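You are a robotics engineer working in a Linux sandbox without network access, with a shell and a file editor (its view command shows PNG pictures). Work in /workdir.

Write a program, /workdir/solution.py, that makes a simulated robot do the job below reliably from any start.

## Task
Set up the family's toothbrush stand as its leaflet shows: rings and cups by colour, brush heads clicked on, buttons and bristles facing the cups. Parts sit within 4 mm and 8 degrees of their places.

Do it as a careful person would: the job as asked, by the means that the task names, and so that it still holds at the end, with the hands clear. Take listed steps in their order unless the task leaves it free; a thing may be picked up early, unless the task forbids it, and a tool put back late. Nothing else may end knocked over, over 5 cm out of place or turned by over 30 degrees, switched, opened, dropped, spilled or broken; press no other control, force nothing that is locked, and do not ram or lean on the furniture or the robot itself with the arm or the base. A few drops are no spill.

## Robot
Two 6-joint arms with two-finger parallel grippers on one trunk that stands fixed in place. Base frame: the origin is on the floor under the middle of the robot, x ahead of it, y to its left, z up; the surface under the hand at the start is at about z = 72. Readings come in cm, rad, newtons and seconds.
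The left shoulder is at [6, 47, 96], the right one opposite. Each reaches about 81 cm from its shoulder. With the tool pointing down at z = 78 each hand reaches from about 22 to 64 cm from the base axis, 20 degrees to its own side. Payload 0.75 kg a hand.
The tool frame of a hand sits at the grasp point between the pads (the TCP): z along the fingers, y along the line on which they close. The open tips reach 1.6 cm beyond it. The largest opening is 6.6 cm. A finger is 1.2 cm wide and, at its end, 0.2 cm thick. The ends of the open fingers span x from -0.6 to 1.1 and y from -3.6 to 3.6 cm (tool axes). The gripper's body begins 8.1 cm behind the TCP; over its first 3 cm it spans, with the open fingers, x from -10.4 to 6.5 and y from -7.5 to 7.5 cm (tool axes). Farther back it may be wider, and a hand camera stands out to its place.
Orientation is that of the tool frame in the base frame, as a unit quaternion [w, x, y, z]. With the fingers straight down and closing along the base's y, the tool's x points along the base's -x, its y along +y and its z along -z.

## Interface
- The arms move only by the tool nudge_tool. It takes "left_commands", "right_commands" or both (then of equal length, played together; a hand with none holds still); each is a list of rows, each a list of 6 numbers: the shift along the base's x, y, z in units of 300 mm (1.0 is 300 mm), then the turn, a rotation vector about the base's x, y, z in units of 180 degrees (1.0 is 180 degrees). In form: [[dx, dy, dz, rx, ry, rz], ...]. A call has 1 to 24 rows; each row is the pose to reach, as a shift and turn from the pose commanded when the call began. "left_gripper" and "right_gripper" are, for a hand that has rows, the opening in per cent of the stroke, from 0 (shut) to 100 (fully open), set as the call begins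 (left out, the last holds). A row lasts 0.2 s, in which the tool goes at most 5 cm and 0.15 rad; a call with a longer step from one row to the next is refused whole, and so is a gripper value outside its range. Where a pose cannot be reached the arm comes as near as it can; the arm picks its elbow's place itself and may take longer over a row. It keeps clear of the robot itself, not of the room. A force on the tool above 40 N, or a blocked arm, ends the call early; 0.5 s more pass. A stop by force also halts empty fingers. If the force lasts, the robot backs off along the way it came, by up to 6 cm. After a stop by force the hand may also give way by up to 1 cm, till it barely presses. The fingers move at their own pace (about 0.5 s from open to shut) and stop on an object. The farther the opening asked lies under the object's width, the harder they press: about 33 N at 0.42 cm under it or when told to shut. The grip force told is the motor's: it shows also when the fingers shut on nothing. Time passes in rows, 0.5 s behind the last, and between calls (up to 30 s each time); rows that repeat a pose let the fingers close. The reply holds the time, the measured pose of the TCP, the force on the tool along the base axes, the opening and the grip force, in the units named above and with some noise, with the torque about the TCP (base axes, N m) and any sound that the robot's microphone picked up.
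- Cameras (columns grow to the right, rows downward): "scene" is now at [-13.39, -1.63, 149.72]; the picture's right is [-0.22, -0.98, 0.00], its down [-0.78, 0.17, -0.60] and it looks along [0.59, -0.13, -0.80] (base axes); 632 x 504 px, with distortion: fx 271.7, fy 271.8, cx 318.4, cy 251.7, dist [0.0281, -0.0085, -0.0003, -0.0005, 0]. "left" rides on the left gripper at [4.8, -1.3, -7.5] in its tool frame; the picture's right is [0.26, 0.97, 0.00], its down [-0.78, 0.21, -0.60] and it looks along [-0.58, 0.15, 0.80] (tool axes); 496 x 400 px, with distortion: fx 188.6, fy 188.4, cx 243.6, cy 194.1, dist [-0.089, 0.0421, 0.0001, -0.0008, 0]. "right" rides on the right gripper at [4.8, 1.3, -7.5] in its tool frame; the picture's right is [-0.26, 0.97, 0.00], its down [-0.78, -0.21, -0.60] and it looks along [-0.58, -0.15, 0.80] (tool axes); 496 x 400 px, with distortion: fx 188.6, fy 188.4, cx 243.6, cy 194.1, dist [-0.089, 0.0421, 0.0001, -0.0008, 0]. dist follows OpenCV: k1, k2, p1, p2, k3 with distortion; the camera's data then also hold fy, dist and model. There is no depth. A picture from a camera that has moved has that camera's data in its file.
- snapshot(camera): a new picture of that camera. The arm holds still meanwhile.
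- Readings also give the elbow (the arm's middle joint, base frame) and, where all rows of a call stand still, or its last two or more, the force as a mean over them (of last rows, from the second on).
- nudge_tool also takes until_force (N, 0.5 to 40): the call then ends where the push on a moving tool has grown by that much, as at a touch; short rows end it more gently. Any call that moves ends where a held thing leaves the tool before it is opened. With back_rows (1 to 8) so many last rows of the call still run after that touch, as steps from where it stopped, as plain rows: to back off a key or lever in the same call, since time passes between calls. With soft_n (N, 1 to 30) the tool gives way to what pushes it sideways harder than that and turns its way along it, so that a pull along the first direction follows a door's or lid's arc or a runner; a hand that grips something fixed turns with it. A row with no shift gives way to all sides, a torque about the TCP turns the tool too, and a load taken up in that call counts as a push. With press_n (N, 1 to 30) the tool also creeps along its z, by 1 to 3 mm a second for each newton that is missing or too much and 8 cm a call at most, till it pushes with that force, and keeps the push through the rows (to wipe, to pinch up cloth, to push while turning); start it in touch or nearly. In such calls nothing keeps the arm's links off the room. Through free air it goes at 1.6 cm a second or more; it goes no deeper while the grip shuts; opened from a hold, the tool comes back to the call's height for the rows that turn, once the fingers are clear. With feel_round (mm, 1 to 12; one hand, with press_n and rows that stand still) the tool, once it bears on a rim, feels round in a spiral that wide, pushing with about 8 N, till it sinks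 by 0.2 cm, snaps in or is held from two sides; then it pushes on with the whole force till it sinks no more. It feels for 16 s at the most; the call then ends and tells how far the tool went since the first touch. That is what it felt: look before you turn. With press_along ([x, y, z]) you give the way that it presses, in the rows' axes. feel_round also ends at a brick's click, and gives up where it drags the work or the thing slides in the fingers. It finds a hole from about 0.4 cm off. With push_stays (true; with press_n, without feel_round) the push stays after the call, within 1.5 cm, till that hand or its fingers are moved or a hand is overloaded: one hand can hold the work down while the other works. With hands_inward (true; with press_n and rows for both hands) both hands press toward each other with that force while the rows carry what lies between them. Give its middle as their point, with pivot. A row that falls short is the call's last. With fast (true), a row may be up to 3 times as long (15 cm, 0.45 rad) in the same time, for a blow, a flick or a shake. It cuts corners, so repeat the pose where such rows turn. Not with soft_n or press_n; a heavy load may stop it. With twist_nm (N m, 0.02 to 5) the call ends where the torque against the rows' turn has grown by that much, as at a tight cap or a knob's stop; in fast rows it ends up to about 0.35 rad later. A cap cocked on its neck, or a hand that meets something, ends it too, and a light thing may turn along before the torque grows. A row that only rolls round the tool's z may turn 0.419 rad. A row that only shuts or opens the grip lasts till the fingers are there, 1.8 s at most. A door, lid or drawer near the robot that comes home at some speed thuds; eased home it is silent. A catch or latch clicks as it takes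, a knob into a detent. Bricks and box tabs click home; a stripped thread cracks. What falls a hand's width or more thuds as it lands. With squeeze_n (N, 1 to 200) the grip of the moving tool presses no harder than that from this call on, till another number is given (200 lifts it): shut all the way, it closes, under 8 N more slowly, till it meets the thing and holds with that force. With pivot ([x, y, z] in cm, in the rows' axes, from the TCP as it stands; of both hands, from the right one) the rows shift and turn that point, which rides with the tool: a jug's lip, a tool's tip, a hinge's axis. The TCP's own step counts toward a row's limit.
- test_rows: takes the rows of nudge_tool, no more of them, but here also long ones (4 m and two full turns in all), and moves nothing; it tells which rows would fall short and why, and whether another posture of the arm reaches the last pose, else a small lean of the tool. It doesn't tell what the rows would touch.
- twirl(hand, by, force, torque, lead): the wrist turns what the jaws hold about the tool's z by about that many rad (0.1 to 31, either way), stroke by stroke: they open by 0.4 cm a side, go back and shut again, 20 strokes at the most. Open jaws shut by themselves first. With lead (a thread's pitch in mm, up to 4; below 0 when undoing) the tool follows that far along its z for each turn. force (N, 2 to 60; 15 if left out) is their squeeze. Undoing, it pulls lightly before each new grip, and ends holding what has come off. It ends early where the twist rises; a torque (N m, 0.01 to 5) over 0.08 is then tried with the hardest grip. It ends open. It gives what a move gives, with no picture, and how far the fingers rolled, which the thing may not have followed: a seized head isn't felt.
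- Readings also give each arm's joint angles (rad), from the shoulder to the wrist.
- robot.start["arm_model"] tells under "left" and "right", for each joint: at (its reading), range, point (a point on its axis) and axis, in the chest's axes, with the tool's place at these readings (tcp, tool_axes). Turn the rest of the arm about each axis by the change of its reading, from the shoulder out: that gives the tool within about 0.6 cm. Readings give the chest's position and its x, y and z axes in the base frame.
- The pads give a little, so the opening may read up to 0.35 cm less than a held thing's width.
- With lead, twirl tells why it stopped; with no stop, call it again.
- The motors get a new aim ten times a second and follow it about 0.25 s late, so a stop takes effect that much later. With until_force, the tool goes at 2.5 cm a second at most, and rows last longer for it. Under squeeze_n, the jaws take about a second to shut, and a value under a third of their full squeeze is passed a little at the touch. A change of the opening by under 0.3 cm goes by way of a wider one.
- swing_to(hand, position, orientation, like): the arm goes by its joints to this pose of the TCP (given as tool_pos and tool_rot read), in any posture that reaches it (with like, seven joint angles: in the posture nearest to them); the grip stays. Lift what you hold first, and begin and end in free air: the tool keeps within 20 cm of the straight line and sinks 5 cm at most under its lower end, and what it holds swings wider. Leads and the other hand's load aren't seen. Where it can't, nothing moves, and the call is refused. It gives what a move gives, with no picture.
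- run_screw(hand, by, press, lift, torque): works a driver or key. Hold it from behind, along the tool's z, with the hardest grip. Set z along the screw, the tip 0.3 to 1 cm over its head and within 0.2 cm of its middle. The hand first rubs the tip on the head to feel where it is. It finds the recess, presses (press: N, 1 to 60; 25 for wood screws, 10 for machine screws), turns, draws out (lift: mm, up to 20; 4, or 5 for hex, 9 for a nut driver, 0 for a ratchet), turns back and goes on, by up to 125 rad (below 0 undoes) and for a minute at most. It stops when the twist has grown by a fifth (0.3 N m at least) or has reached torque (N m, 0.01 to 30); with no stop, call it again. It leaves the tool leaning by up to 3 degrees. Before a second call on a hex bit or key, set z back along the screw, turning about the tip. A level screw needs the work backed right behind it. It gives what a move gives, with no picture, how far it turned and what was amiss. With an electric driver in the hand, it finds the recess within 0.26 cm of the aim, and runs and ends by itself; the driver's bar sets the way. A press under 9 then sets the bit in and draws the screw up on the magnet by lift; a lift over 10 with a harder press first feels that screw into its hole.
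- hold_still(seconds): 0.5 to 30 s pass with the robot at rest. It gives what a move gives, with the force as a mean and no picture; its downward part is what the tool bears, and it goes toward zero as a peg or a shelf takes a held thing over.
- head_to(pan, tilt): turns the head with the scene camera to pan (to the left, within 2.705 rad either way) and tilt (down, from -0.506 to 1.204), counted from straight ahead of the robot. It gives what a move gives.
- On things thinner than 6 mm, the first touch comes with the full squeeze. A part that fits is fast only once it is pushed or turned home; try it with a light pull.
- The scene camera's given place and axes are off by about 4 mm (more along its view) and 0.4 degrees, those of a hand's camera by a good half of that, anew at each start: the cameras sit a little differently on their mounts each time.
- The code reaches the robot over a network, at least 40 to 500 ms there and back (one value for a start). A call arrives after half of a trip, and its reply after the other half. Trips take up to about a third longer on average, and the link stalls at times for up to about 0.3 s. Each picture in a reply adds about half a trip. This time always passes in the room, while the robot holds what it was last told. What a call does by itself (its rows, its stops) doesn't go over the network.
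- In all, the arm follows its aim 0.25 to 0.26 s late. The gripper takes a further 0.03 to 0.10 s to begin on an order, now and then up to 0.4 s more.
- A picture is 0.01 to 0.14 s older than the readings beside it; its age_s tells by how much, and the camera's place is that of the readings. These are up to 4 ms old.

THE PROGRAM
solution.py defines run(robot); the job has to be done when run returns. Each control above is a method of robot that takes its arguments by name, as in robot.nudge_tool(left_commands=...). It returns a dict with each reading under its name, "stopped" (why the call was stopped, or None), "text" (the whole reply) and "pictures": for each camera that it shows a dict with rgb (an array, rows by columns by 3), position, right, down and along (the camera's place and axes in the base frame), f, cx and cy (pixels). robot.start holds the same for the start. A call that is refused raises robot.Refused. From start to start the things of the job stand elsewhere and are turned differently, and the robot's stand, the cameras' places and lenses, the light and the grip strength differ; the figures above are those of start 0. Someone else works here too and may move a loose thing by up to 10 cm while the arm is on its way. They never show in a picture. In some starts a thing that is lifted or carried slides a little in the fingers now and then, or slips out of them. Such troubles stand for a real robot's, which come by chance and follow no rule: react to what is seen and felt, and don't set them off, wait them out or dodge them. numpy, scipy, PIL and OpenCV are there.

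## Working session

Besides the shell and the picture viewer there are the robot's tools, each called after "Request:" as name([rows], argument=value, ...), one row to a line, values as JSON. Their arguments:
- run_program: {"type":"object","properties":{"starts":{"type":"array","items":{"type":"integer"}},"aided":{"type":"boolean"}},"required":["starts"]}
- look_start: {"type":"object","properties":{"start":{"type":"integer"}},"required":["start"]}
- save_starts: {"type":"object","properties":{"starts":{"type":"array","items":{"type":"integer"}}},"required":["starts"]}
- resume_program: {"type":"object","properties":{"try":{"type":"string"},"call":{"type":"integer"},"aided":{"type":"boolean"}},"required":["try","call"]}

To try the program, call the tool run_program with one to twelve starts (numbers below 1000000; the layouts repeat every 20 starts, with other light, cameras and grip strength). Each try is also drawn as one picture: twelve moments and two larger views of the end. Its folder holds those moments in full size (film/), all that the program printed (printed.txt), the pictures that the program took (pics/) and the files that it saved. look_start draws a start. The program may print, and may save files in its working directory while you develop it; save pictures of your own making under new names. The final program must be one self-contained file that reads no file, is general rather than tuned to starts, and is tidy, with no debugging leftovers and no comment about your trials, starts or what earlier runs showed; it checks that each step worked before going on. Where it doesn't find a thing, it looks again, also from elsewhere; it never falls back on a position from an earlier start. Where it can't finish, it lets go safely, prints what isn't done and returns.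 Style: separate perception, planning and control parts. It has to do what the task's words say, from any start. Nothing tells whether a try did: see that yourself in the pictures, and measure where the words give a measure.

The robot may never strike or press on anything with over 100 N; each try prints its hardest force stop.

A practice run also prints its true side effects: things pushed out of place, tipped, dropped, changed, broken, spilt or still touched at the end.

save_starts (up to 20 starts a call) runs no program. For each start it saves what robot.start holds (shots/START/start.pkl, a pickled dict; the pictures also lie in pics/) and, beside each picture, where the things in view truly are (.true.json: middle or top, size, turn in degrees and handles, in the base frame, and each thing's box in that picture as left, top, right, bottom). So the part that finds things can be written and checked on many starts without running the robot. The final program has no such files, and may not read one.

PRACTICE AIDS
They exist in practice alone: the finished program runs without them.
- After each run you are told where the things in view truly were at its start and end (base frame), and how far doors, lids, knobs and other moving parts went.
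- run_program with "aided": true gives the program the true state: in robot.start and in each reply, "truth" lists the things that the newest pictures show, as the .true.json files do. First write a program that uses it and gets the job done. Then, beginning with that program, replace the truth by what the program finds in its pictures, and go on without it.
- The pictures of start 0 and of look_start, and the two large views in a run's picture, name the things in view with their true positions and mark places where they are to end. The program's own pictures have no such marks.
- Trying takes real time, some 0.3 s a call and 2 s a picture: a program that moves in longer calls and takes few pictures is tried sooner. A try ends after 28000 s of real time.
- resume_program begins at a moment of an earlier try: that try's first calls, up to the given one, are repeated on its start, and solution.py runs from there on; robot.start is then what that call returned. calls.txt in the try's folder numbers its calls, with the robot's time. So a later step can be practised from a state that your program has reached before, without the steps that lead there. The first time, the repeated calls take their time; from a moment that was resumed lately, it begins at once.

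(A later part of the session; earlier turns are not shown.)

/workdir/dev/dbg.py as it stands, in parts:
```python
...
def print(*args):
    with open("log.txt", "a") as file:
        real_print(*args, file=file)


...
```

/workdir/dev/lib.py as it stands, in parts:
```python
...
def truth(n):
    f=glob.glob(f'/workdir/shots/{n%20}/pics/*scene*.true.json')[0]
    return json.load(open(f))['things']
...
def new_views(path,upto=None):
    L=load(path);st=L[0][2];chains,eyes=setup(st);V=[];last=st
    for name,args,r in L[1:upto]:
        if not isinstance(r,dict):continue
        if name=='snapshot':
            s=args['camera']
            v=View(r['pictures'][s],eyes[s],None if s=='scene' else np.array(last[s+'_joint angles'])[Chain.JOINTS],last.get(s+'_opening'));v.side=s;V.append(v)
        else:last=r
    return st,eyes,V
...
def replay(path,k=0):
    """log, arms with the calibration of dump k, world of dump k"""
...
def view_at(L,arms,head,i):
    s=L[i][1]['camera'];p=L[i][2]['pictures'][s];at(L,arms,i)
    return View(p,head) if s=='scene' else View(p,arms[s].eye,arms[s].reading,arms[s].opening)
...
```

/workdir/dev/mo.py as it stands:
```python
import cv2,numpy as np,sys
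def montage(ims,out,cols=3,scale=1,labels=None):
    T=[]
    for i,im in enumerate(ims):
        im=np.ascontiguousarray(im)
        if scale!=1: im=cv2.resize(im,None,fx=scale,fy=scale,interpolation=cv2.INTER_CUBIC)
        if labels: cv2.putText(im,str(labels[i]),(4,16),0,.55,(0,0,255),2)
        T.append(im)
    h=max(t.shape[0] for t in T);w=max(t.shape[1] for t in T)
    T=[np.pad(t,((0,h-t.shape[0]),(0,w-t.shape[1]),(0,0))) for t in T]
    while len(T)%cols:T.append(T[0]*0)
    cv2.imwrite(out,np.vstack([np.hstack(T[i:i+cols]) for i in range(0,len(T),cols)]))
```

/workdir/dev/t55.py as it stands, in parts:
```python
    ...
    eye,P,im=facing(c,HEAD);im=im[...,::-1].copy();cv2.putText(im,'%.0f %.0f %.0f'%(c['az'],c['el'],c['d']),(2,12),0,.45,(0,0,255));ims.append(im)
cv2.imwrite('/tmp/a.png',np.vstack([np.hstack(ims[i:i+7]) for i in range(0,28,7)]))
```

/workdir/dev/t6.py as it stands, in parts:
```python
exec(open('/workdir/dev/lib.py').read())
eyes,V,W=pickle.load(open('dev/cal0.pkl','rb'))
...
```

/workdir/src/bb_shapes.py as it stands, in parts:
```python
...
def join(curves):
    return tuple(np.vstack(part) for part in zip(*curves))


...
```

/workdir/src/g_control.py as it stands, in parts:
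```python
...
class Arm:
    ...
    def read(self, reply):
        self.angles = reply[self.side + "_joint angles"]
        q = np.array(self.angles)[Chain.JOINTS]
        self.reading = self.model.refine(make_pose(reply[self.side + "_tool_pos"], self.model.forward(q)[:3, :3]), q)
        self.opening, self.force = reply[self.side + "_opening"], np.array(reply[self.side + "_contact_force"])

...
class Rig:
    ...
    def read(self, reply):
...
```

```bash
cd /workdir && export OMP_NUM_THREADS=1 OPENBLAS_NUM_THREADS=1 && cat > /tmp/v.py <<'E'
exec(open('/workdir/dev/lib.py').read())
L,arms,head,w=replay('runs/018_start4')
I=[i for i in range(len(L)) if L[i][0]=='snapshot'][:23]
ims=[view_at(L,arms,head,i).rgb[::-1,::-1,::-1] for i in (I[2],I[3],I[6],I[7],I[14],I[15])]
cv2.imwrite('/tmp/a.png',np.vstack([np.hstack(ims[:3]),np.hstack(ims[3:])]))
print(L[0][2].keys()); print([ (t['name'],t['centre'],t.get('size')) for t in truth(4)])
print(w.tray[:3,3],w.tray_size,w.stand[:3,3])
E
python3 /tmp/v.py; for r in runs/01[5789]_start*/log.txt runs/020*/log.txt; do n=$(grep -c "gripped [0-9]" $r); s=$(grep -c -E "^STOP.*left the tool|slipped" $r); echo -n "$(dirname $r | cut -c6-):$n/$s "; done
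```

```text
dict_keys(['stopped', 'text', 't', 'left_tool_pos', 'left_tool_rot', 'left_contact_force', 'left_ft_torque', 'left_opening', 'left_grasp_force', 'left_joint angles', 'left_elbow', 'right_tool_pos', 'right_tool_rot', 'right_contact_force', 'right_ft_torque', 'right_opening', 'right_grasp_force', 'right_joint angles', 'right_elbow', 'chest position', 'chest axes', 'head pan, tilt', 'pictures', 'arm_model'])
[('toothbrush handle', [57.5, 22.0, 80.1], [2.6, 2.6, 14.4]), ('blue name ring', [28.9, -3.1, 73.3], [2.4, 2.3, 0.9]), ('blue rinsing cup', [41.5, -27.4, 76.8], [5.8, 5.8, 7.8]), ('toothbrush handle', [57.5, -20.5, 80.1], [2.6, 2.6, 14.4]), ('pink name ring', [27.0, 14.8, 72.9], [2.4, 2.3, 0.9]), ('pink rinsing cup', [31.3, 26.1, 76.8], [5.8, 5.8, 7.8]), ('toothbrush handle', [52.0, 27.2, 80.1], [2.6, 2.6, 14.4]), ('green name ring', [27.5, -10.6, 73.1], [2.4, 2.3, 0.9]), ('green rinsing cup', [42.8, 29.3, 76.8], [5.8, 5.8, 7.8]), ('toothbrush handle', [52.0, -25.2, 80.1], [2.6, 2.6, 14.4]), ('yellow name ring', [28.6, 5.8, 73.3], [2.4, 2.3, 0.9]), ('yellow rinsing cup', [33.0, -16.5, 76.8], [5.8, 5.8, 7.8]), ('orange toothpaste tube', [40.6, -17.4, 79.2], [4.5, 3.0, 12.7]), ('brush head', [38.3, 11.6, 76.7], [1.4, 1.8, 7.6]), ('brush head', [38.3, 4.4, 76.7], [1.4, 1.8, 7.6]), ('brush head', [38.4, -2.7, 76.7], [1.4, 1.8, 7.6])]
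[45.162  1.057 73.077] [16.267 28.214] [57.715  1.114 75.377]
015_start0:10/0 015_start1:13/0 015_start10:16/0 015_start2:6/0 015_start3:4/0 015_start7:9/0 017_start0:6/0 017_start1:8/0 017_start7:10/0 018_start11:0/0 018_start13:0/0 018_start14:0/0 018_start25:0/0 018_start4:0/0 018_start46:0/0 019_start0:23/0 019_start11:41/0 019_start14:14/0 019_start19:16/0 019_start2:19/0 019_start4:26/0 019_start5:30/0 019_start8:14/0 020_start23:22/0 020_start26:28/0 020_start29:20/0 020_start30:15/0 020_start31:21/0 020_start32:17/1 020_start33:15/0 020_start34:10/0 020_start35:29/1 020_start36:12/0 020_start37:24/2 020_start38:19/0 
```

View /tmp/a.png

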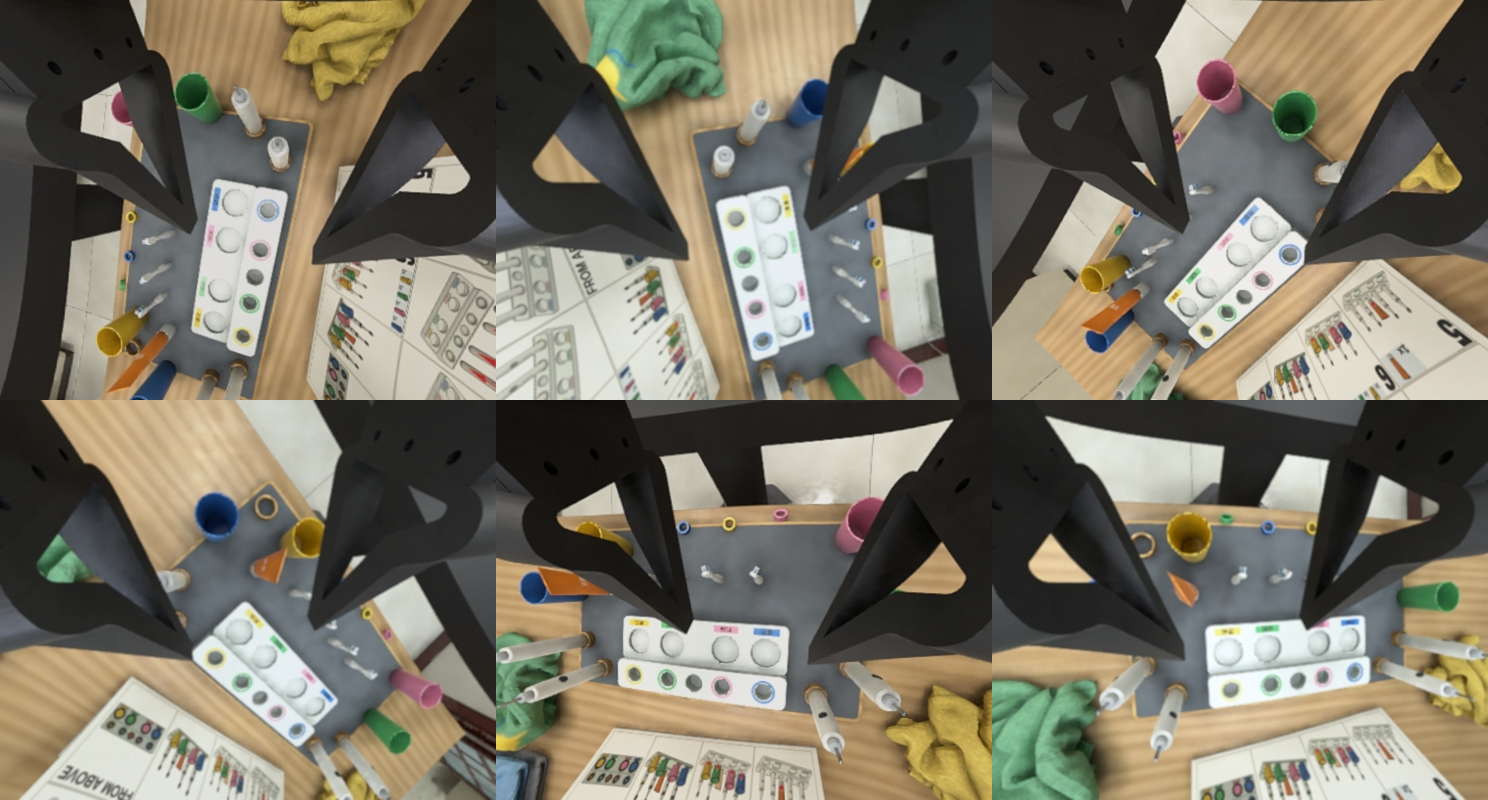

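```bash
cd /workdir && grep -v -E "cand|glide|goal fit|presence" runs/020_start37/log.txt | sed -n 95,135p | cut -c1-170; echo; grep -E "cand.*sup 0\.[3-9]" runs/020_start37/log.txt | tail -5; echo; grep -n -B12 "left the tool" runs/020_start32/log.txt | cut -c1-170 | head -40
```

```text
Setback: the handle isn't seen where it was put.
   at 930.9 456
handle 3 left staged 54.6 h178 t22F h90 t15F 1001.2 498
   seen 0.70 n 150 [0.03 0.03 0.33] lean 1.5 1047.1 507
   at grasp [ 0.  -0.2 -0.4]
   gripped 2.52 2.54 [-0.4 -0.3 -0.4] 510
   held 0.58 n 119 spread 0.07 [-0.08  0.07  0.14] [ 0.1 -0.7 -0.6] 2.52
   held 0.63 n 120 spread 0.08 [ 0.08  0.01 -0.15] [-0.1  3.3  0.3] 2.52
   staged 0.80 [0.33 0.29 0.06] 1095.0 526
handle 3 left staged 13.0 h-89 t25 h160 t66F 1095.0 526
   seen 0.71 n 188 [ 0.08  0.07 -0.06] lean 1.0 1116.1 535
   at grasp [ 0.8 -0.3  0.8]
   gripped 2.47 2.49 [-0.4 -0.1  0.7] 539
   held 0.46 n 143 spread 0.06 [-0.12  0.09  0.12] [ 0.1 -0.1  0.4] 2.47
   held 0.71 n 142 spread 0.05 [-0.04  0.02  0.05] [-0.   0.3 -0.1] 2.47
   staged 0.62 [ 0.1   0.21 -0.04] 1153.5 551
handle 3 right final 1.0 h-30 t35 h70 t35 1153.5 551
   seen 0.61 n 163 [-0.15  0.17  0.04] lean 1.0 1180.7 564
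   at grasp [ 0.2 -0.5  1. ]
   gripped 2.52 2.54 [ 0.  -0.3  0.7] 567
   held 0.57 n 121 spread 0.04 [-0.16 -0.09  0.  ] [ 1.1  0.4 -0.8] 2.52
   held 0.53 n 119 spread 0.03 [-0.1   0.07  0.18] [-0.1 -2.4  0.1] 2.52
   held 0.54 n 275 spread 0.02 [ 0.03 -0.13 -0.07] [ 0.4  1.4 -0.3] 2.52
   hover aside 0.56 above 0.16 lean 1.1 turn -0.5 1216.8 580
   held 0.53 n 268 spread 0.02 [0.02 0.12 0.01] [-0.5 -0.   0.3] 2.52
   hover aside 0.19 above -0.03 lean 0.5 turn -0.2 1219.8 583
   again [-0.3  0.6  8.8] [-3.1 -2.   2.8]
   down [-0.9  0.5 -0.3] [-6.5 -2.2  0.1] 1229.2 589
   seat handle 0.57 mark 0.85 n 605 fronts 2 aside 0.10 above -0.16 lean 0.3 turn 5.6 1262.4 604
adjust handle 3 right 0.8 by -5.6 h66 t35 1262.4 604
   seen 0.58 n 151 [-0.18  0.17 -0.07] lean 0.4 1277.6 613
   at grasp [0.1 0.9 0.4]
   gripped 2.5 2.54 [-0.3  0.2 -1. ] 616
   seat handle 0.57 mark 0.81 n 307 fronts 2 aside 0.20 above -0.16 lean 0.4 turn 0.9 1311.2 628
pink ring 1 left staged 6.8 h0 t1 h-180 t0 1311.2 628
   seen 0.74 n 82 [-0.03  0.05  0.01] lean 0.3 1344.5 637
   at grasp [-0.7  0.7 -0.2]
   gripped 2.3 2.32 [-0.7  1.  -0.4] 640
   held 0.53 n 61 spread 0.10 [-0.01  0.12 -0.06] [-0.3 -2.7 -0. ] 2.3
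   held 0.59 n 59 spread 0.10 [ 0.04 -0.01 -0.08] [-0.   1.8  0. ] 2.3
   staged 0.73 [0.2  0.07 0.03] 1383.1 653

  cand handle 0.29 sup 0.49 mark 0.00 n 1254 lean 77 [66.1  9.2 73.2]
  cand handle 0.33 sup 0.60 mark 0.47 n 1109 lean 98 [47.3  4.  76. ]
  cand handle 0.30 sup 0.31 mark 0.57 n 1266 lean 91 [ 82.5 -25.5  73. ]
  cand head 0.52 sup 0.51 mark 0.14 n 427 lean 83 [ 57.7 -30.2  74. ]
  cand head 0.45 sup 0.50 mark 0.41 n 277 lean 88 [ 59.5 -10.   75.4]

256-  cand head 0.47 sup 0.12 mark 0.00 n 485 lean 83 [81.5 27.1 72.6]
257-  cand head 0.47 sup 0.09 mark 0.14 n 505 lean 84 [41.4 14.2 74. ]
258-  cand head 0.47 sup 0.03 mark 0.00 n 500 lean 88 [ 17.9 -53.3  74. ]
259-  cand head 0.46 sup 0.13 mark 0.04 n 495 lean 97 [80.9 -8.1 74.1]
260-  cand head 0.45 sup 0.15 mark 0.00 n 474 lean 74 [81.3 30.8 73. ]
261-  cand head 0.55 sup 0.27 mark 0.02 n 428 lean 6 [57.9  6.6 86.5]
262-head 1 left staged 18.9 h-131 t47 h10 t42F 1265.4 622
263-   seen 0.67 n 63 [-0.1  -0.17  0.05] lean 2.3 1301.2 630
264-   at grasp [ 0.8 -1.3  0.7]
265-   gripped 0.78 1.02 [ 0.2 -1.2 -0.2] 633
266-   held 0.50 n 13 spread 0.09 [0.06 0.07 0.03] [-0.3  1.2 -0.2] 0.78
267-   SOUND thud
268:STOP stopped in row 7 (left hand): the held thing left the tool; the commanded pose is now the measured one []
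269:Setback: the arm was stopped: stopped in row 7 (left hand): the held thing left the tool; the commanded pose is now the measured one.
```

```bash
cd /workdir && grep -v -E "cand|goal fit|presence" runs/020_start30/log.txt | sed -n 175,300p | cut -c1-150
```

```text
   roll -0.1
   held 0.63 n 80 spread 0.05 [ 0.07 -0.02 -0.18] [ 0.2  0.8 -0.1] 1.29
   roll 1.2
   hover aside 0.16 above 0.08 lean 0.9 turn 0.7 1121.8 556
   glide 0.8 [ 1.1 -0.7  4.8] [ 4.2 -3.4  1.2]
   glide 0.55 [ 2.5 -0.5  3.8] [ 1.3 -1.1  2.9]
   glide 0.3 [-0.4  0.5 -3.2] [ 4.7 -3.8  1.5]
   glide 0 [  0.7   0.4 -15.3] [ 8.5 -8.6  3.1]
   down [ 1.1 -1.4  6.6] [-3.1  3.1 -0.7] 1130.2 561
   held 0.54 n 86 spread 0.13 [-0.04  0.03  0.11] [-0.2  1.3  0.1] 1.29
   roll -1.3
   hover aside 0.34 above -0.42 lean 1.3 turn -0.8 1135.1 565
   held 0.51 n 89 spread 0.04 [ 0.66 -0.09  0.09] [-0.3  4.8  0.3] 1.29
   hover aside 0.88 above -0.79 lean 5.3 turn 0.3 1138.5 568
   held 0.55 n 82 spread 0.12 [-0.58  0.04 -0.27] [-0.3 -1.5  0.3] 1.29
   roll -1.3
   hover aside 0.91 above 0.94 lean 1.6 turn 0.1 1142.7 571
   held 0.61 n 80 spread 0.04 [ 0.    0.01 -0.07] [ 1.  -2.5 -0.7] 1.29
   roll 2.1
   hover aside 0.46 above 0.43 lean 3.1 turn 0.8 1146.3 574
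   glide 0.8 [-0.2 -1.7 -0.9] [ 8.9 -9.3  2.7]
   glide 0.55 [-1.  -0.4  1.6] [ 9.  -9.5  2.5]
   glide 0.3 [-0.1 -0.   3.8] [ 6.8 -7.6  5.3]
   glide 0 [-0.3 -5.   5.6] [ 5.1 -7.3 10.3]
   held 0.72 n 83 spread 0.11 [-0.02  0.02  0.09] [-0.2  1.4  0.2] 1.28
   roll -0.5
   hover aside 0.49 above 0.11 lean 1.4 turn -0.3 1160.0 583
   held 0.59 n 84 spread 0.04 [ 0.   -0.01  0.04] [-0.2 -0.8  0.1] 1.28
   roll -1.3
   hover aside 0.62 above 0.12 lean 0.8 turn -0.4 1163.1 586
   held 0.66 n 87 spread 0.10 [ 0.01  0.02 -0.01] [ 0.3  2.7 -0.2] 1.28
   roll -2.2
   hover aside 0.51 above -0.15 lean 2.9 turn -1.0 1166.5 589
   held 0.67 n 83 spread 0.04 [-0.01 -0.01 -0.03] [-0.1 -1.5  0. ] 1.28
   roll -0.3
   hover aside 0.53 above 0.22 lean 1.7 turn -0.1 1170.4 592
   glide 0.8 [ 0.4 -2.   3.4] [ 2.6 -4.   0.7]
   glide 0.55 [ 0.7 -0.5  1.3] [ 4.7 -3.7  1.2]
   glide 0.3 [ 2.  -2.1  2.8] [ 7.2 -7.5  6.1]
   glide 0 [ 0.7 -2.8  4.1] [ 5.3 -5.6  9.5]
   SOUND snap
   again [-0.3 -2.   9.7] [ 4.2 -5.1  9.4]
   held 0.61 n 83 spread 0.10 [0.05 0.01 0.12] [-0.7 -0.5  0.6] 1.28
   roll 1.1
   hover aside 0.58 above 0.99 lean 1.2 turn 0.1 1184.8 602
   held 0.63 n 87 spread 0.03 [0.01 0.02 0.09] [-0.   0.3  0. ] 1.28
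   roll 0.2
   hover aside 0.63 above 0.18 lean 0.2 turn 0.1 1188.4 605
   held 0.63 n 82 spread 0.11 [-0.03 -0.02 -0.08] [-0.1 -1.8  0.1] 1.28
   roll 0.9
   hover aside 0.48 above -0.09 lean 2.0 turn 0.3 1191.8 608
   held 0.63 n 82 spread 0.03 [ 0.08  0.01 -0.17] [ 0.1  1.8 -0. ] 1.28
   roll 0.5
   hover aside 0.59 above 0.37 lean 1.6 turn 0.3 1195.4 611
   glide 0.8 [0.9 1.3 1.6] [ 10.2 -10.3   1.7]
   glide 0.55 [-0.4  1.5  3.6] [-1.  -0.4  3.8]
   glide 0.3 [-0.2 -0.5  6. ] [-7.1  9.3  2.9]
   glide 0 [ 6.2 -3.2  7.4] [ 6.1 -4.9 12.6]
   held 0.68 n 84 spread 0.10 [ 0.09  0.02 -0.04] [-0.5  2.1  0.4] 1.28
   roll -0.4
   hover aside 0.40 above 0.05 lean 2.2 turn -0.1 1209.0 620
   held 0.67 n 84 spread 0.10 [0.01 0.   0.01] [ 0.   0.3 -0. ] 1.28
   roll -0.6
   hover aside 0.24 above -0.17 lean 0.6 turn -0.4 1212.5 623
   glide 0.8 [-0.2  0.7  1.2] [-7.5 10.  -0.5]
   glide 0.55 [ 0.3 -0.5  3.6] [-8.2 10.4 -1. ]
   glide 0.3 [ 0.  -0.8  5.8] [ 7.2 -8.1  4.9]
   glide 0 [ 0.7 -4.7  7.8] [ 5.1 -7.  11.1]
   held 0.59 n 82 spread 0.04 [-0.14 -0.03  0.02] [ 0.2 -0.6 -0.2] 1.28
   roll -1.7
   hover aside 0.62 above 0.07 lean 0.3 turn -0.7 1223.0 631
   held 0.62 n 84 spread 0.10 [ 0.16  0.   -0.07] [ 0.2  1.9 -0.2] 1.28
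   roll -1.3
   hover aside 0.60 above -0.13 lean 1.8 turn -0.4 1226.3 634
   held 0.65 n 81 spread 0.04 [ 0.   -0.02 -0.01] [ 0.  -0.3 -0. ] 1.28
   roll -0.9
   hover aside 0.64 above 0.18 lean 0.3 turn -0.2 1229.5 637
   held 0.61 n 83 spread 0.10 [0.   0.02 0.  ] [ 0.   0.1 -0. ] 1.28
   roll 0.6
   hover aside 0.57 above -0.14 lean 0.1 turn 0.4 1233.0 640
   glide 0.8 [1.9 0.2 1.6] [  9.1 -10.2   0.9]
   glide 0.55 [ 0.1 -0.8  3.7] [ 8.1 -9.7  2.2]
   glide 0.3 [ 1.9 -2.1  5.7] [ 6.2 -7.1  5.8]
   glide 0 [ 1.9 -2.   8. ] [ 5.6 -6.3 12.3]
   again [ 2.  -3.1 16.4] [ 5.1 -4.7 11.4]
Setback: the head doesn't go into its place.
   at 1247.5 648
   held 0.71 n 46 spread 0.08 [-0.24  0.03  0.21] [-0.8 -4.   0.6] 1.25
   roll -1.3
   held 0.74 n 48 spread 0.08 [ 0.18  0.01 -0.04] [ 0.1  2.5 -0.1] 1.25
   roll -2.5
   held 0.61 n 83 spread 0.10 [ 0.03 -0.04 -0.1 ] [ 0.2 -0.1 -0.1] 1.25
   roll -0.8
   hover aside 0.16 above 0.77 lean 0.1 turn -0.6 1269.2 659
   held 0.56 n 85 spread 0.05 [-0.22  0.02  0.18] [-0.1 -3.6  0.1] 1.25
   roll 0.3
   hover aside 0.85 above 1.06 lean 3.9 turn 0.6 1272.7 662
   held 0.58 n 84 spread 0.11 [ 0.21 -0.04 -0.22] [ 0.6  2.7 -0.4] 1.25
   roll -0.6
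   hover aside 0.75 above -0.13 lean 2.4 turn -0.3 1276.5 665
   held 0.60 n 88 spread 0.05 [-0.03  0.02  0.11] [-0.   0.4  0. ] 1.25
   roll -1.2
   hover aside 0.59 above 0.15 lean 0.4 turn -0.3 1279.9 668
   glide 0.8 [-0.1  0.4  0.9] [ 9.4 -9.2  1.2]
   glide 0.55 [-0.1 -0.9  3.1] [ 7.2 -8.3  4.8]
   glide 0.3 [ 0.8 -1.1  5.6] [ 6.4 -7.5  8.2]
   glide 0 [ 3.3 -3.9  7.6] [ 5.4 -6.5 13.9]
   held 0.63 n 87 spread 0.10 [ 0.    0.02 -0.08] [-0.9  0.1  0.7] 1.26
   roll 0.2
   hover aside 0.44 above -0.02 lean 1.1 turn -0.1 1293.3 677
   held 0.60 n 87 spread 0.04 [ 0.03 -0.01 -0.03] [ 0.2  0.8 -0.1] 1.26
   roll -0.8
   hover aside 0.69 above -0.10 lean 0.8 turn -0.3 1296.5 680
   held 0.62 n 85 spread 0.10 [-0.03 -0.01  0.03] [ 0.1 -1.6 -0.1] 1.26
   roll 1.6
   hover aside 0.58 above -0.18 lean 1.3 turn 0.9 1300.6 683
   held 0.54 n 86 spread 0.05 [ 0.01  0.   -0.03] [ 0.1  1.2 -0.1] 1.26
   roll -1.3
   hover aside 0.66 above 0.48 lean 1.2 turn -0.5 1304.2 686
   glide 0.8 [0.4 0.2 2.2] [  9.5 -10.3   1.7]
   glide 0.55 [ 0.7 -2.   4.2] [ 5.8 -7.7  3.9]
   glide 0.3 [ 1.  -0.8  6.5] [ 5.8 -8.7  7.2]
   glide 0 [ 2.6 -3.3  8.8] [ 3.6 -3.1 12.2]
   held 0.60 n 88 spread 0.10 [ 0.01  0.03 -0.05] [-0.3  0.4  0.3] 1.26
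   roll -0.2
   hover aside 0.58 above 0.34 lean 0.7 turn 0.1 1317.0 695
```

```bash
cd /workdir && cat > dev/t105.py <<'E'
import re,glob,sys
for run in sys.argv[1:]:
  for f in sorted(glob.glob('runs/%s_start*/log.txt'%run)):
    L=open(f).read().split('\n');last=''
    for i,l in enumerate(L):
        if not l.startswith(' ') and not l.startswith('Setback') and not l.startswith('STOP'): last=l
        if l.startswith('   press 4 ') or l.startswith('   press 3 ') or (l.startswith('   press') and not L[i-1].startswith('   press') and not 'SOUND' in L[i-1]):
            j=i
            while L[j].startswith('   press') or 'SOUND' in L[j]: j+=1
            P=[x for x in L[i:j] if 'press' in x]
            z=[[float(v) for v in re.findall(r'\[(.*?)\]',x)[0].split()] for x in P]
            F=[[float(v) for v in re.findall(r'\[(.*?)\]',x)[1].split()] for x in P]
            dn=[x for x in L[max(0,i-3):i] if 'down' in x]
            d=re.findall(r'\[(.*?)\]',dn[-1])[0].split() if dn else 'adj'
            ok=any('SOUND snap' in x for x in L[i:j])
            nxt=[x for x in L[j:j+12] if 'seat head' in x or 'STOP' in x or 'hover' in x]
            print(f[5:16].replace('_start',':').ljust(7),last.split()[1][:4],'OK ' if ok else 'NO ',d,'z',[x[2] for x in z],'lat',z[-1][:2],'F',[round(x[2]) for x in F],'' if ok else (nxt[0][:70] if nxt else ''))
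E
python3 dev/t105.py 019 020 | cut -c1-210
```

```text
019:0/  1 OK  ['1.9', '-2.6', '1.1'] z [-2.3, -6.0, -7.7, -11.6] lat [-2.0, 4.1] F [4, 7, 12, 13] 
019:0/  2 OK  ['0.9', '1.5', '0.5'] z [-3.2, -5.3, -6.4, -10.1] lat [-3.2, -2.9] F [4, 8, 12, 13] 
019:0/  0 OK  ['0.8', '-0.7', '0.2'] z [-3.1, -4.8, -9.3] lat [-2.5, 2.5] F [5, 8, 9] 
019:0/  3 OK  ['1.7', '0.6', '-0.'] z [-3.8, -5.5, -10.1] lat [-2.6, -2.3] F [5, 10, 11] 
019:11  1 OK  ['1.1', '-0.8', '-0.'] z [-2.1, -5.5, -7.1, -10.9] lat [-3.2, 1.6] F [4, 7, 10, 13] 
019:11  2 OK  ['1.6', '-0.7', '-0.9'] z [-3.2, -5.4, -6.2, -10.2] lat [-2.9, 1.8] F [6, 8, 12, 13] 
019:11  0 OK  ['1.1', '-2.', '0.7'] z [-1.7, -5.1, -7.1, -11.2] lat [-3.7, 3.1] F [4, 7, 11, 11] 
019:11  3 OK  ['0.8', '-0.2', '1.4'] z [-5.6, -6.9, -11.1] lat [-3.3, 2.1] F [4, 6, 10] 
019:14  1 OK  ['3.', '-3.1', '0.1'] z [-2.9, -5.4, -10.2] lat [-4.1, 3.7] F [3, 8, 8] 
019:14  2 OK  ['2.8', '-1.1', '1.8'] z [-3.2, -5.4, -6.9, -10.7] lat [-4.0, 2.9] F [4, 7, 12, 12] 
019:14  0 OK  ['1.1', '-1.8', '0.2'] z [-3.2, -4.6, -9.4] lat [-3.0, 2.5] F [4, 9, 8] 
019:14  3 OK  ['0.5', '2.3', '1.'] z [-2.1, -6.0, -7.4, -11.4] lat [-2.8, -2.5] F [6, 7, 11, 13] 
019:19  1 OK  ['2.9', '-3.3', '-0.3'] z [-3.4, -6.8, -8.3, -12.4] lat [-4.3, 4.1] F [3, 6, 9, 11] 
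019:19  2 OK  ['1.7', '-1.4', '0.4'] z [-3.9, -5.1, -9.9] lat [-1.9, 1.8] F [6, 9, 12] 
019:19  0 NO  ['3.3', '-0.2', '3.1'] z [-0.2, -0.6, -0.7, -0.8, -0.9, -19.7] lat [-7.6, 6.1] F [7, 12, 16, 17, 19, 14]    seat head 0.21 mark 0.07 n 256 fronts 2 aside 0.49 above 0.03 lean 
019:19  0 OK  ['1.9', '-2.3', '4.3'] z [-0.2, -9.8, -11.3, -12.5, -16.1] lat [-6.0, 4.1] F [7, 5, 9, 10, 11] 
019:2/  1 OK  ['5.', '-4.5', '0.5'] z [-1.0, -5.6, -9.9] lat [-2.4, 1.6] F [7, 8, 11] 
019:2/  2 OK  ['0.', '3.6', '2.1'] z [-1.7, -5.9, -7.3, -11.8] lat [-3.7, -3.9] F [5, 7, 9, 10] 
019:2/  0 OK  ['-0.', '-1.9', '1.5'] z [-4.0, -5.7, -10.7] lat [-4.5, 2.8] F [5, 8, 10] 
019:2/  3 OK  ['3.8', '1.2', '-0.3'] z [-4.5, -5.3, -9.7] lat [-3.3, -2.8] F [6, 8, 11] 
019:4/  1 OK  ['0.6', '-1.2', '0.1'] z [-1.2, -5.0, -6.9, -10.7] lat [-2.7, 2.1] F [5, 7, 11, 12] 
019:4/  2 OK  ['3.', '1.7', '0.1'] z [-4.1, -6.4, -7.4, -11.1] lat [-3.1, -2.6] F [4, 8, 11, 14] 
019:4/  0 OK  ['3.8', '-2.9', '1.3'] z [-2.0, -5.8, -7.3, -11.5] lat [-5.1, 2.6] F [4, 8, 10, 12] 
019:4/  3 OK  ['1.', '1.', '0.2'] z [-1.0, -5.1, -6.5, -11.2] lat [-2.6, -3.3] F [5, 6, 10, 12] 
019:5/  1 OK  ['1.', '3.2', '0.8'] z [-3.0, -5.6, -10.4] lat [-1.8, -2.7] F [4, 9, 11] 
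019:5/  2 OK  ['3.2', '0.5', '-0.1'] z [-4.4, -5.8, -7.7, -11.3] lat [-4.4, -2.5] F [4, 7, 11, 12] 
019:5/  0 OK  ['-0.2', '1.', '0.7'] z [-4.5, -6.0, -9.9] lat [-4.2, 1.9] F [4, 8, 9] 
019:5/  3 OK  ['3.9', '1.8', '-0.'] z [-3.1, -4.7, -10.1] lat [-3.0, -2.0] F [6, 9, 11] 
019:8/  1 OK  ['2.2', '-1.7', '1.4'] z [-1.6, -5.7, -10.4] lat [-2.4, 2.9] F [5, 8, 10] 
019:8/  2 OK  ['2.4', '-2.6', '0.6'] z [-4.2, -5.7, -10.4] lat [-2.4, 2.5] F [5, 10, 12] 
019:8/  0 NO  ['2.7', '-1.9', '2.4'] z [-0.0, -0.2, -0.1, -0.3, -2.4, -51.8] lat [-21.5, 10.6] F [9, 12, 16, 18, 18, 2]    seat head 0.30 mark 0.03 n 236 fronts 2 aside 0.48 above -1.10 lean
019:8/  0 NO  ['0.1', '-3.4', '-1.4'] z [-9.4, -12.6, -12.8, -12.9, -13.9, -15.2] lat [-7.6, 2.3] F [2, 6, 10, 13, 15, 20]    seat head 0.33 mark 0.02 n 256 fronts 2 aside 0.10 above -0.95 lean
020:23  1 OK  ['1.3', '-2.2', '-0.4'] z [-3.3, -5.3, -7.3, -11.0] lat [-4.2, 2.3] F [3, 8, 12, 12] 
020:26  1 OK  ['0.5', '1.', '0.3'] z [-3.3, -4.3, -8.7] lat [-3.1, 1.2] F [5, 7, 9] 
020:26  2 OK  ['-0.2', '0.6', '-2.7'] z [-0.1, -0.9, -4.7] lat [-1.4, 0.5] F [10, 11, 13] 
020:26  0 OK  ['0.4', '-2.4', '1.9'] z [-2.9, -4.2, -9.0] lat [-3.1, 1.8] F [5, 8, 11] 
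020:26  3 OK  ['0.2', '-1.1', '2.'] z [-1.5, -5.6, -10.9] lat [-1.2, 2.3] F [5, 8, 11] 
020:29  1 OK  ['0.3', '0.3', '2.4'] z [-6.6, -7.7, -11.5] lat [-2.4, 2.0] F [6, 8, 12] 
020:29  2 OK  ['0.1', '-0.7', '1.3'] z [-3.8, -5.6, -10.3] lat [-3.5, -2.9] F [5, 8, 10] 
020:29  0 OK  ['0.9', '-1.', '-1.1'] z [-3.3, -4.8, -9.3] lat [-3.2, 0.9] F [6, 10, 11] 
020:30  1 NO  ['-3.4', '-0.1', '-5.3'] z [-9.4, -19.8, -27.9, -35.6, -41.1] lat [-13.3, 11.0] F [1, 1, 1, 2, 2]    hover aside 0.07 above 0.09 lean 0.4 turn -0.2 1622.4 862
020:30  1 NO  ['-0.5', '-0.5', '-4.3'] z [-10.9, -16.6, -30.9, -33.5, -41.8] lat [-13.4, 11.9] F [0, 2, 1, 2, 1]    hover aside 0.28 above -0.42 lean 6.1 turn 0.2 1647.9 878
020:30  1 NO  ['-3.8', '1.6', '-2.9'] z [-6.1, -15.9, -24.0, -35.2, -39.0] lat [-14.0, 11.0] F [1, 1, 3, 1, 1]    hover aside 0.21 above -0.08 lean 1.5 turn -0.2 1676.2 896
020:30  1 NO  ['-2.6', '-1.', '1.1'] z [-5.9, -16.0, -24.3, -30.0, -36.4] lat [-12.5, 9.9] F [2, 1, 0, 2, 2]    hover aside 0.14 above 0.40 lean 0.4 turn 0.0 1700.0 911
020:30  1 NO  ['-5.', '-1.1', '-2.5'] z [-7.4, -16.6, -25.1, -35.2, -40.8] lat [-14.0, 10.5] F [2, 3, 2, 2, 2]    hover aside 0.13 above -0.08 lean 0.1 turn 0.3 1727.6 929
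020:30  1 NO  ['-3.3', '-0.', '-1.5'] z [-7.7, -17.2, -25.5, -33.0, -36.1] lat [-12.8, 10.0] F [2, 0, 2, 1, 2]    hover aside 0.21 above 0.41 lean 0.6 turn -0.1 1774.1 954
020:30  1 NO  ['-1.9', '-0.7', '-3.8'] z [-9.8, -18.0, -30.2, -34.6, -42.2] lat [-14.3, 11.8] F [1, 1, 1, 2, 0]    hover aside 0.24 above -0.20 lean 1.9 turn -0.1 1805.8 975
020:30  1 NO  ['-1.1', '-0.1', '-3.3'] z [-6.7, -16.9, -26.2, -35.0, -38.2] lat [-13.3, 10.3] F [2, 3, 2, 2, 2]    hover aside 0.09 above -0.04 lean 0.5 turn -0.0 1830.4 990
020:30  1 NO  ['-1.', '-0.2', '-1.2'] z [-7.5, -16.1, -28.0, -34.4, -40.0] lat [-13.0, 10.2] F [2, 2, 1, 1, 1]    hover aside 0.13 above -0.07 lean 0.3 turn 0.2 1854.5 1005
020:30  1 NO  ['-0.1', '-0.5', '-0.4'] z [-5.7, -14.6, -24.6, -32.3, -36.0] lat [-12.3, 9.9] F [2, 3, 3, 3, 2]    hover aside 0.11 above 0.35 lean 0.4 turn 0.1 1878.1 1020
020:30  1 NO  ['0.', '-1.2', '0.7'] z [-8.8, -17.7, -26.7, -37.3, -38.8] lat [-12.5, 10.4] F [2, 1, 2, 0, 2]    hover aside 0.15 above -0.22 lean 1.7 turn 0.2 1902.0 1035
020:30  1 NO  ['-1.2', '-0.7', '-2.3'] z [-9.1, -23.1, -29.1, -37.2, -38.5] lat [-11.3, 11.5] F [2, 0, 0, 0, 2]    hover aside 0.11 above 0.20 lean 0.8 turn 0.2 2078.0 1124
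020:30  1 NO  ['-2.5', '0.7', '-4.1'] z [-10.5, -22.7, -29.1, -34.2, -42.2] lat [-11.4, 13.4] F [2, 0, 0, 2, 2]    hover aside 0.12 above -0.44 lean 0.4 turn 0.3 2103.0 1139
020:30  1 NO  ['-4.2', '3.', '-7.7'] z [-8.5, -16.8, -28.4, -33.2, -40.4] lat [-12.0, 12.3] F [1, 2, 1, 2, 0]    hover aside 0.17 above -0.21 lean 0.4 turn -0.0 2130.6 1157
020:30  1 NO  ['-3.4', '1.1', '-3.3'] z [-3.8, -16.5, -23.3, -33.4, -39.8] lat [-11.0, 12.0] F [2, 1, 2, 1, 1]    hover aside 0.25 above -0.52 lean 1.9 turn -0.2 2167.1 1181
020:30  1 NO  ['-5.7', '1.8', '-6.4'] z [-8.0, -17.7, -27.7, -35.9, -43.7] lat [-14.0, 11.9] F [2, 2, 3, 2, 1]    hover aside 0.13 above -0.02 lean 1.1 turn 0.2 2247.7 1231
020:30  1 NO  ['-2.4', '1.', '-6.8'] z [-11.4, -19.0, -30.5, -34.7, -40.4] lat [-11.6, 12.0] F [1, 1, 1, 1, 2]    hover aside 0.16 above -0.43 lean 1.3 turn 0.4 2272.2 1246
020:30  1 NO  ['-4.4', '0.6', '-3.5'] z [-8.7, -15.3, -25.2, -32.8, -37.9] lat [-12.8, 12.4] F [2, 1, 2, 1, 1]    hover aside 0.16 above 0.54 lean 0.7 turn -0.3 2299.7 1264
020:30  1 NO  ['-0.1', '-0.4', '-1.3'] z [-8.7, -19.0, -30.0, -34.4, -39.1] lat [-11.5, 11.5] F [2, 2, 0, 2, 2]    hover aside 0.25 above -0.32 lean 1.4 turn 0.0 2327.9 1282
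020:30  1 NO  ['-2.4', '-0.4', '-0.2'] z [-7.8, -21.7, -30.4, -34.3, -37.7] lat [-10.6, 10.6] F [2, 0, 1, 1, 3]    hover aside 0.17 above -0.19 lean 1.0 turn 0.0 2351.8 1297
020:30  1 NO  ['-4.2', '2.4', '-5.1'] z [-8.3, -17.5, -27.7, -36.1, -43.5] lat [-15.7, 12.1] F [2, 2, 1, 1, 2]    hover aside 0.17 above -0.32 lean 2.7 turn 0.3 2490.1 1364
020:30  1 NO  ['-1.8', '-1.8', '-2.5'] z [-7.6, -19.0, -28.8, -33.4, -38.3] lat [-13.2, 10.7] F [2, 2, 2, 1, 2]    hover aside 0.17 above -0.17 lean 1.5 turn 0.1 2515.2 1379
020:30  1 NO  ['-3.1', '-2.1', '-1.6'] z [-8.4, -16.4, -30.5, -33.6, -39.3] lat [-13.8, 10.9] F [3, 3, 1, 1, 1]    hover aside 0.15 above 0.05 lean 2.1 turn -0.1 2539.1 1394
020:30  1 NO  ['0.1', '0.6', '0.1'] z [-6.7, -16.5, -28.0, -33.9, -40.9] lat [-16.0, 11.7] F [2, 2, 1, 2, 1]    hover aside 0.18 above 0.28 lean 1.9 turn 0.0 2563.5 1409
020:30  1 NO  ['-2.9', '-0.3', '-6.1'] z [-9.8, -17.6, -26.6, -34.2, -39.2] lat [-13.4, 9.6] F [1, 3, 3, 2, 2]    hover aside 0.05 above -0.18 lean 1.0 turn 0.2 2588.3 1424
020:30  1 NO  ['0.4', '-1.8', '1.2'] z [-7.7, -17.1, -26.2, -33.2, -38.3] lat [-14.0, 8.1] F [2, 2, 2, 2, 2] 
020:31  2 OK  ['-0.1', '-1.5', '-0.1'] z [-3.0, -5.1, -9.4] lat [-3.2, 2.3] F [6, 7, 10] 
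020:33  1 NO  ['-0.5', '0.3', '-1.4'] z [-4.8, -12.6, -19.8, -27.3, -30.4] lat [-12.2, 6.6] F [2, 2, 2, 2, 2]    hover aside 0.26 above 0.04 lean 0.5 turn 0.5 1535.4 782
020:33  1 NO  ['-1.7', '0.8', '-3.2'] z [-4.4, -13.4, -21.1, -27.9, -30.5] lat [-13.8, 6.1] F [2, 1, 2, 1, 1]    hover aside 0.23 above -0.05 lean 0.5 turn 1.8 1555.9 797
020:33  1 NO  ['-2.8', '0.5', '-3.4'] z [-4.9, -13.2, -21.9, -27.6, -31.9] lat [-13.9, 8.1] F [2, 2, 1, 1, 1]    hover aside 0.18 above 0.00 lean 0.4 turn 1.2 1576.8 812
020:33  1 NO  ['-1.9', '1.1', '-1.5'] z [-5.3, -14.1, -20.6, -27.3, -32.7] lat [-15.4, 6.8] F [1, 1, 2, 1, 1]    hover aside 0.09 above 0.37 lean 0.9 turn 0.2 1597.6 827
020:33  1 NO  ['-3.2', '2.6', '-2.5'] z [-7.1, -17.5, -24.0, -28.4, -32.3] lat [-13.6, 7.5] F [1, 1, 2, 1, 2]    hover aside 0.10 above -0.04 lean 0.5 turn 0.4 1618.5 842
020:33  1 NO  ['-0.6', '2.9', '-1.5'] z [-7.3, -15.9, -21.6, -29.2, -31.4] lat [-13.9, 7.7] F [1, 1, 2, 1, 2] 
020:35  1 OK  ['-0.2', '1.6', '-1.5'] z [-1.4, -6.5] lat [-1.5, 0.4] F [7, 11] 
020:35  2 OK  ['0.6', '-1.9', '2.4'] z [-3.0, -5.5, -7.1, -10.7] lat [-2.5, 2.8] F [2, 8, 12, 14] 
020:35  0 OK  ['2.2', '-1.1', '1.3'] z [-0.4, -5.0, -6.3, -10.0] lat [-2.6, 1.4] F [5, 8, 13, 13] 
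020:36  1 OK  ['0.4', '-0.8', '-1.4'] z [-0.2, -2.2, -6.5] lat [-2.1, 1.1] F [6, 10, 11] 
020:37  1 OK  ['0.6', '1.6', '-2.7'] z [-1.6, -2.4, -6.3] lat [-3.3, 1.7] F [7, 10, 10] 
020:37  2 OK  ['0.3', '0.6', '-1.9'] z [-1.1, -2.4, -6.4] lat [-2.4, -1.1] F [7, 8, 11] 
020:37  head OK  adj z [-4.0, -6.3, -10.6] lat [-3.4, 2.7] F [6, 10, 10] 
020:38  1 OK  ['1.4', '-2.6', '0.4'] z [-1.6, -3.8, -5.5, -9.1] lat [-3.2, 2.5] F [5, 8, 12, 14] 
020:38  2 OK  ['0.1', '-0.6', '-2.4'] z [-0.6, -4.5] lat [-1.5, -1.5] F [8, 9] 
```

```bash
cd /workdir && cat > dev/t106.py <<'E'
import re,glob,sys,numpy as np
S={}
for run in sys.argv[1:]:
  for f in sorted(glob.glob('runs/%s_start*/log.txt'%run)):
    L=open(f).read().split('\n');last='';n=0;out=[];seq=0
    for i,l in enumerate(L):
        if not l.startswith(' ') and not l.startswith('Setback') and not l.startswith('STOP'): last=l;n+=1;seq=0
        if l.startswith('   glide'): seq=99
        if l.startswith('   held'):
            seq+=1
            a,b=[np.array([float(v) for v in x.split()]) for x in re.findall(r'\[(.*?)\]',l)]
            s=float(l.split()[1]);k=[k for k in('handle','head','tube','cup','ring') if k in last][0]
            if seq<50:
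                S.setdefault((k,min(seq,3)),[]).append(s)
                if np.linalg.norm(a)>.55 or np.linalg.norm(b)>5.5 or s<.35: out.append('#%d %s/%d s%.2f d%.1f r%.0f'%(n,k[:2],seq,s,np.linalg.norm(a),np.linalg.norm(b)))
    print(f[5:16].replace('_start',':').ljust(7),'; '.join(out[:9]))
for k in sorted(S):print(k,len(S[k]),np.percentile(S[k],[0,5,25,50,75]).round(2))
E
python3 dev/t106.py 019 020 | cut -c1-260; python3 dev/t104.py 019 2>&1 | cut -c1-200 | head -20
```

```text
019:0/  
019:11  #15 he/3 s0.57 d0.4 r10; #17 he/4 s0.63 d0.6 r3
019:14  
019:19  #6 ha/1 s0.53 d1.1 r2; #6 ha/2 s0.54 d1.1 r6; #6 ha/3 s0.46 d0.8 r5; #11 ri/3 s0.55 d0.3 r8; #11 ri/4 s0.68 d0.2 r8
019:2/  #13 he/1 s0.61 d0.8 r4
019:4/  #6 ri/1 s0.64 d0.2 r7; #9 ri/1 s0.63 d0.6 r0; #16 he/1 s0.72 d0.7 r2; #29 cu/1 s0.51 d0.7 r4
019:5/  #20 he/1 s0.67 d0.7 r4
019:8/  
020:23  #8 ri/1 s0.50 d0.4 r17; #14 he/4 s0.52 d0.6 r2
020:26  
020:29  #3 ha/2 s0.57 d0.7 r4; #12 he/1 s0.69 d0.3 r6; #21 he/2 s0.31 d0.4 r2; #21 he/3 s0.45 d0.7 r1
020:30  #13 he/4 s0.53 d0.3 r7
020:31  
020:32  #2 ha/1 s0.60 d0.4 r6
020:33  #2 ha/2 s0.52 d0.6 r3; #17 he/4 s0.75 d0.1 r6
020:34  #3 ha/3 s0.47 d0.6 r2; #17 he/3 s0.32 d0.5 r5
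020:35  #4 ha/3 s0.46 d0.7 r3
020:36  #5 ha/1 s0.45 d0.9 r2; #5 ha/2 s0.32 d0.9 r2; #5 ha/3 s0.30 d0.8 r2; #5 ha/4 s0.30 d0.8 r2; #5 ha/5 s0.31 d0.9 r2; #5 ha/6 s0.29 d0.8 r1; #5 ha/7 s0.30 d1.0 r3; #5 ha/8 s0.31 d1.0 r3; #5 ha/9 s0.29 d0.9 r2
020:37  #3 ha/2 s0.51 d0.6 r3; #9 ha/3 s0.48 d1.2 r7; #10 ha/1 s0.31 d0.3 r2; #23 he/1 s0.56 d0.8 r8; #23 he/3 s0.64 d0.7 r11
020:38  #12 he/4 s0.62 d0.3 r6; #12 he/5 s0.67 d0.3 r6; #12 he/6 s0.64 d0.3 r6; #18 he/2 s0.30 d0.4 r2; #18 he/3 s0.73 d0.8 r13
('cup', 1) 36 [0.44 0.49 0.57 0.61 0.64]
('cup', 2) 36 [0.49 0.5  0.56 0.58 0.62]
('cup', 3) 32 [0.46 0.47 0.52 0.55 0.57]
('handle', 1) 96 [0.31 0.47 0.54 0.6  0.63]
('handle', 2) 94 [0.32 0.44 0.53 0.56 0.58]
('handle', 3) 141 [0.29 0.32 0.46 0.49 0.52]
('head', 1) 115 [0.46 0.52 0.64 0.7  0.75]
('head', 2) 114 [0.3  0.51 0.67 0.74 0.82]
('head', 3) 175 [0.32 0.52 0.58 0.63 0.68]
('ring', 1) 90 [0.39 0.52 0.62 0.68 0.73]
('ring', 2) 90 [0.49 0.51 0.62 0.69 0.74]
('ring', 3) 163 [0.36 0.48 0.55 0.6  0.64]
('tube', 1) 16 [0.46 0.49 0.62 0.66 0.71]
('tube', 2) 16 [0.43 0.57 0.65 0.68 0.71]
('tube', 3) 9 [0.55 0.55 0.58 0.59 0.64]
019 89
 stage 0 mean [0.7 0.5 4.2] sd [1.3 1.7 1.8] lat rms 2.30 z pct [1.2 2.0 3.8 7.0]
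 stage 1 mean [0.8 0.1 2.4] sd [1.3 1.2 2.5] lat rms 1.94 z pct [-1.8 -0.5  2.3  5.5]
 stage 2 mean [ 0.6 -0.2  0.9] sd [1.0 0.9 1.6] lat rms 1.49 z pct [-1.6 -0.8  0.6  2.8]
 stage 3 mean [ 1.0 -0.3 -4.3] sd [1.5 1.3 3.1] lat rms 2.24 z pct [-8.1 -7.5 -5.3  0.8]
   handle 32 first try 18 with again 22
   head 32 first try 21 with again 31
   tube 5 first try 1 with again 2
   cup 20 first try 20 with again 20
   per start z0,z1,z2: {'0/': [3.7, 0.5, 1.3], '11': [4.6, 2.6, 0.4], '14': [3.3, 4.0, 1.0], '19': [2.4, 3.1, 1.4], '2/': [5.1, 1.1, 0.6], '4/': [4.2, 3.1, 1.1], '5/': [4.8, 2.9, 0.6], '8/': [4.2, 3.1
   stage 0 lat pct [1.6 2.1 2.8 3.2] |z| pct [3.1 3.8 5.3 7.0]
   stage 1 lat pct [1.1 1.6 2.1 2.7] |z| pct [0.7 2.3 4.4 5.5]
   stage 2 lat pct [0.8 1.1 1.6 2.2] |z| pct [0.4 0.9 1.9 3.0]
   stage 3 lat pct [1.0 1.5 2.5 3.7] |z| pct [2.9 5.3 6.7 7.5]
   ok final lat [0.9 1.4 1.9 2.7] final z [-8.8 -8.0 -6.9 -5.8 -4.2]
   head final z [-7.1 -7.0 -6.9 -6.8 -6.7 -6.6 -6.3 -6.1 -5.9 -5.9 -5.7 -5.3 -5.2 -4.9 -4.6 -4.5 -4.3 -4.2 -4.2 -4.0 -4.0 -3.7 -3.6 -3.6 -3.2 -3.0 -2.9 -2.8 -2.7 -2.3 -2.1 -0.3]
```

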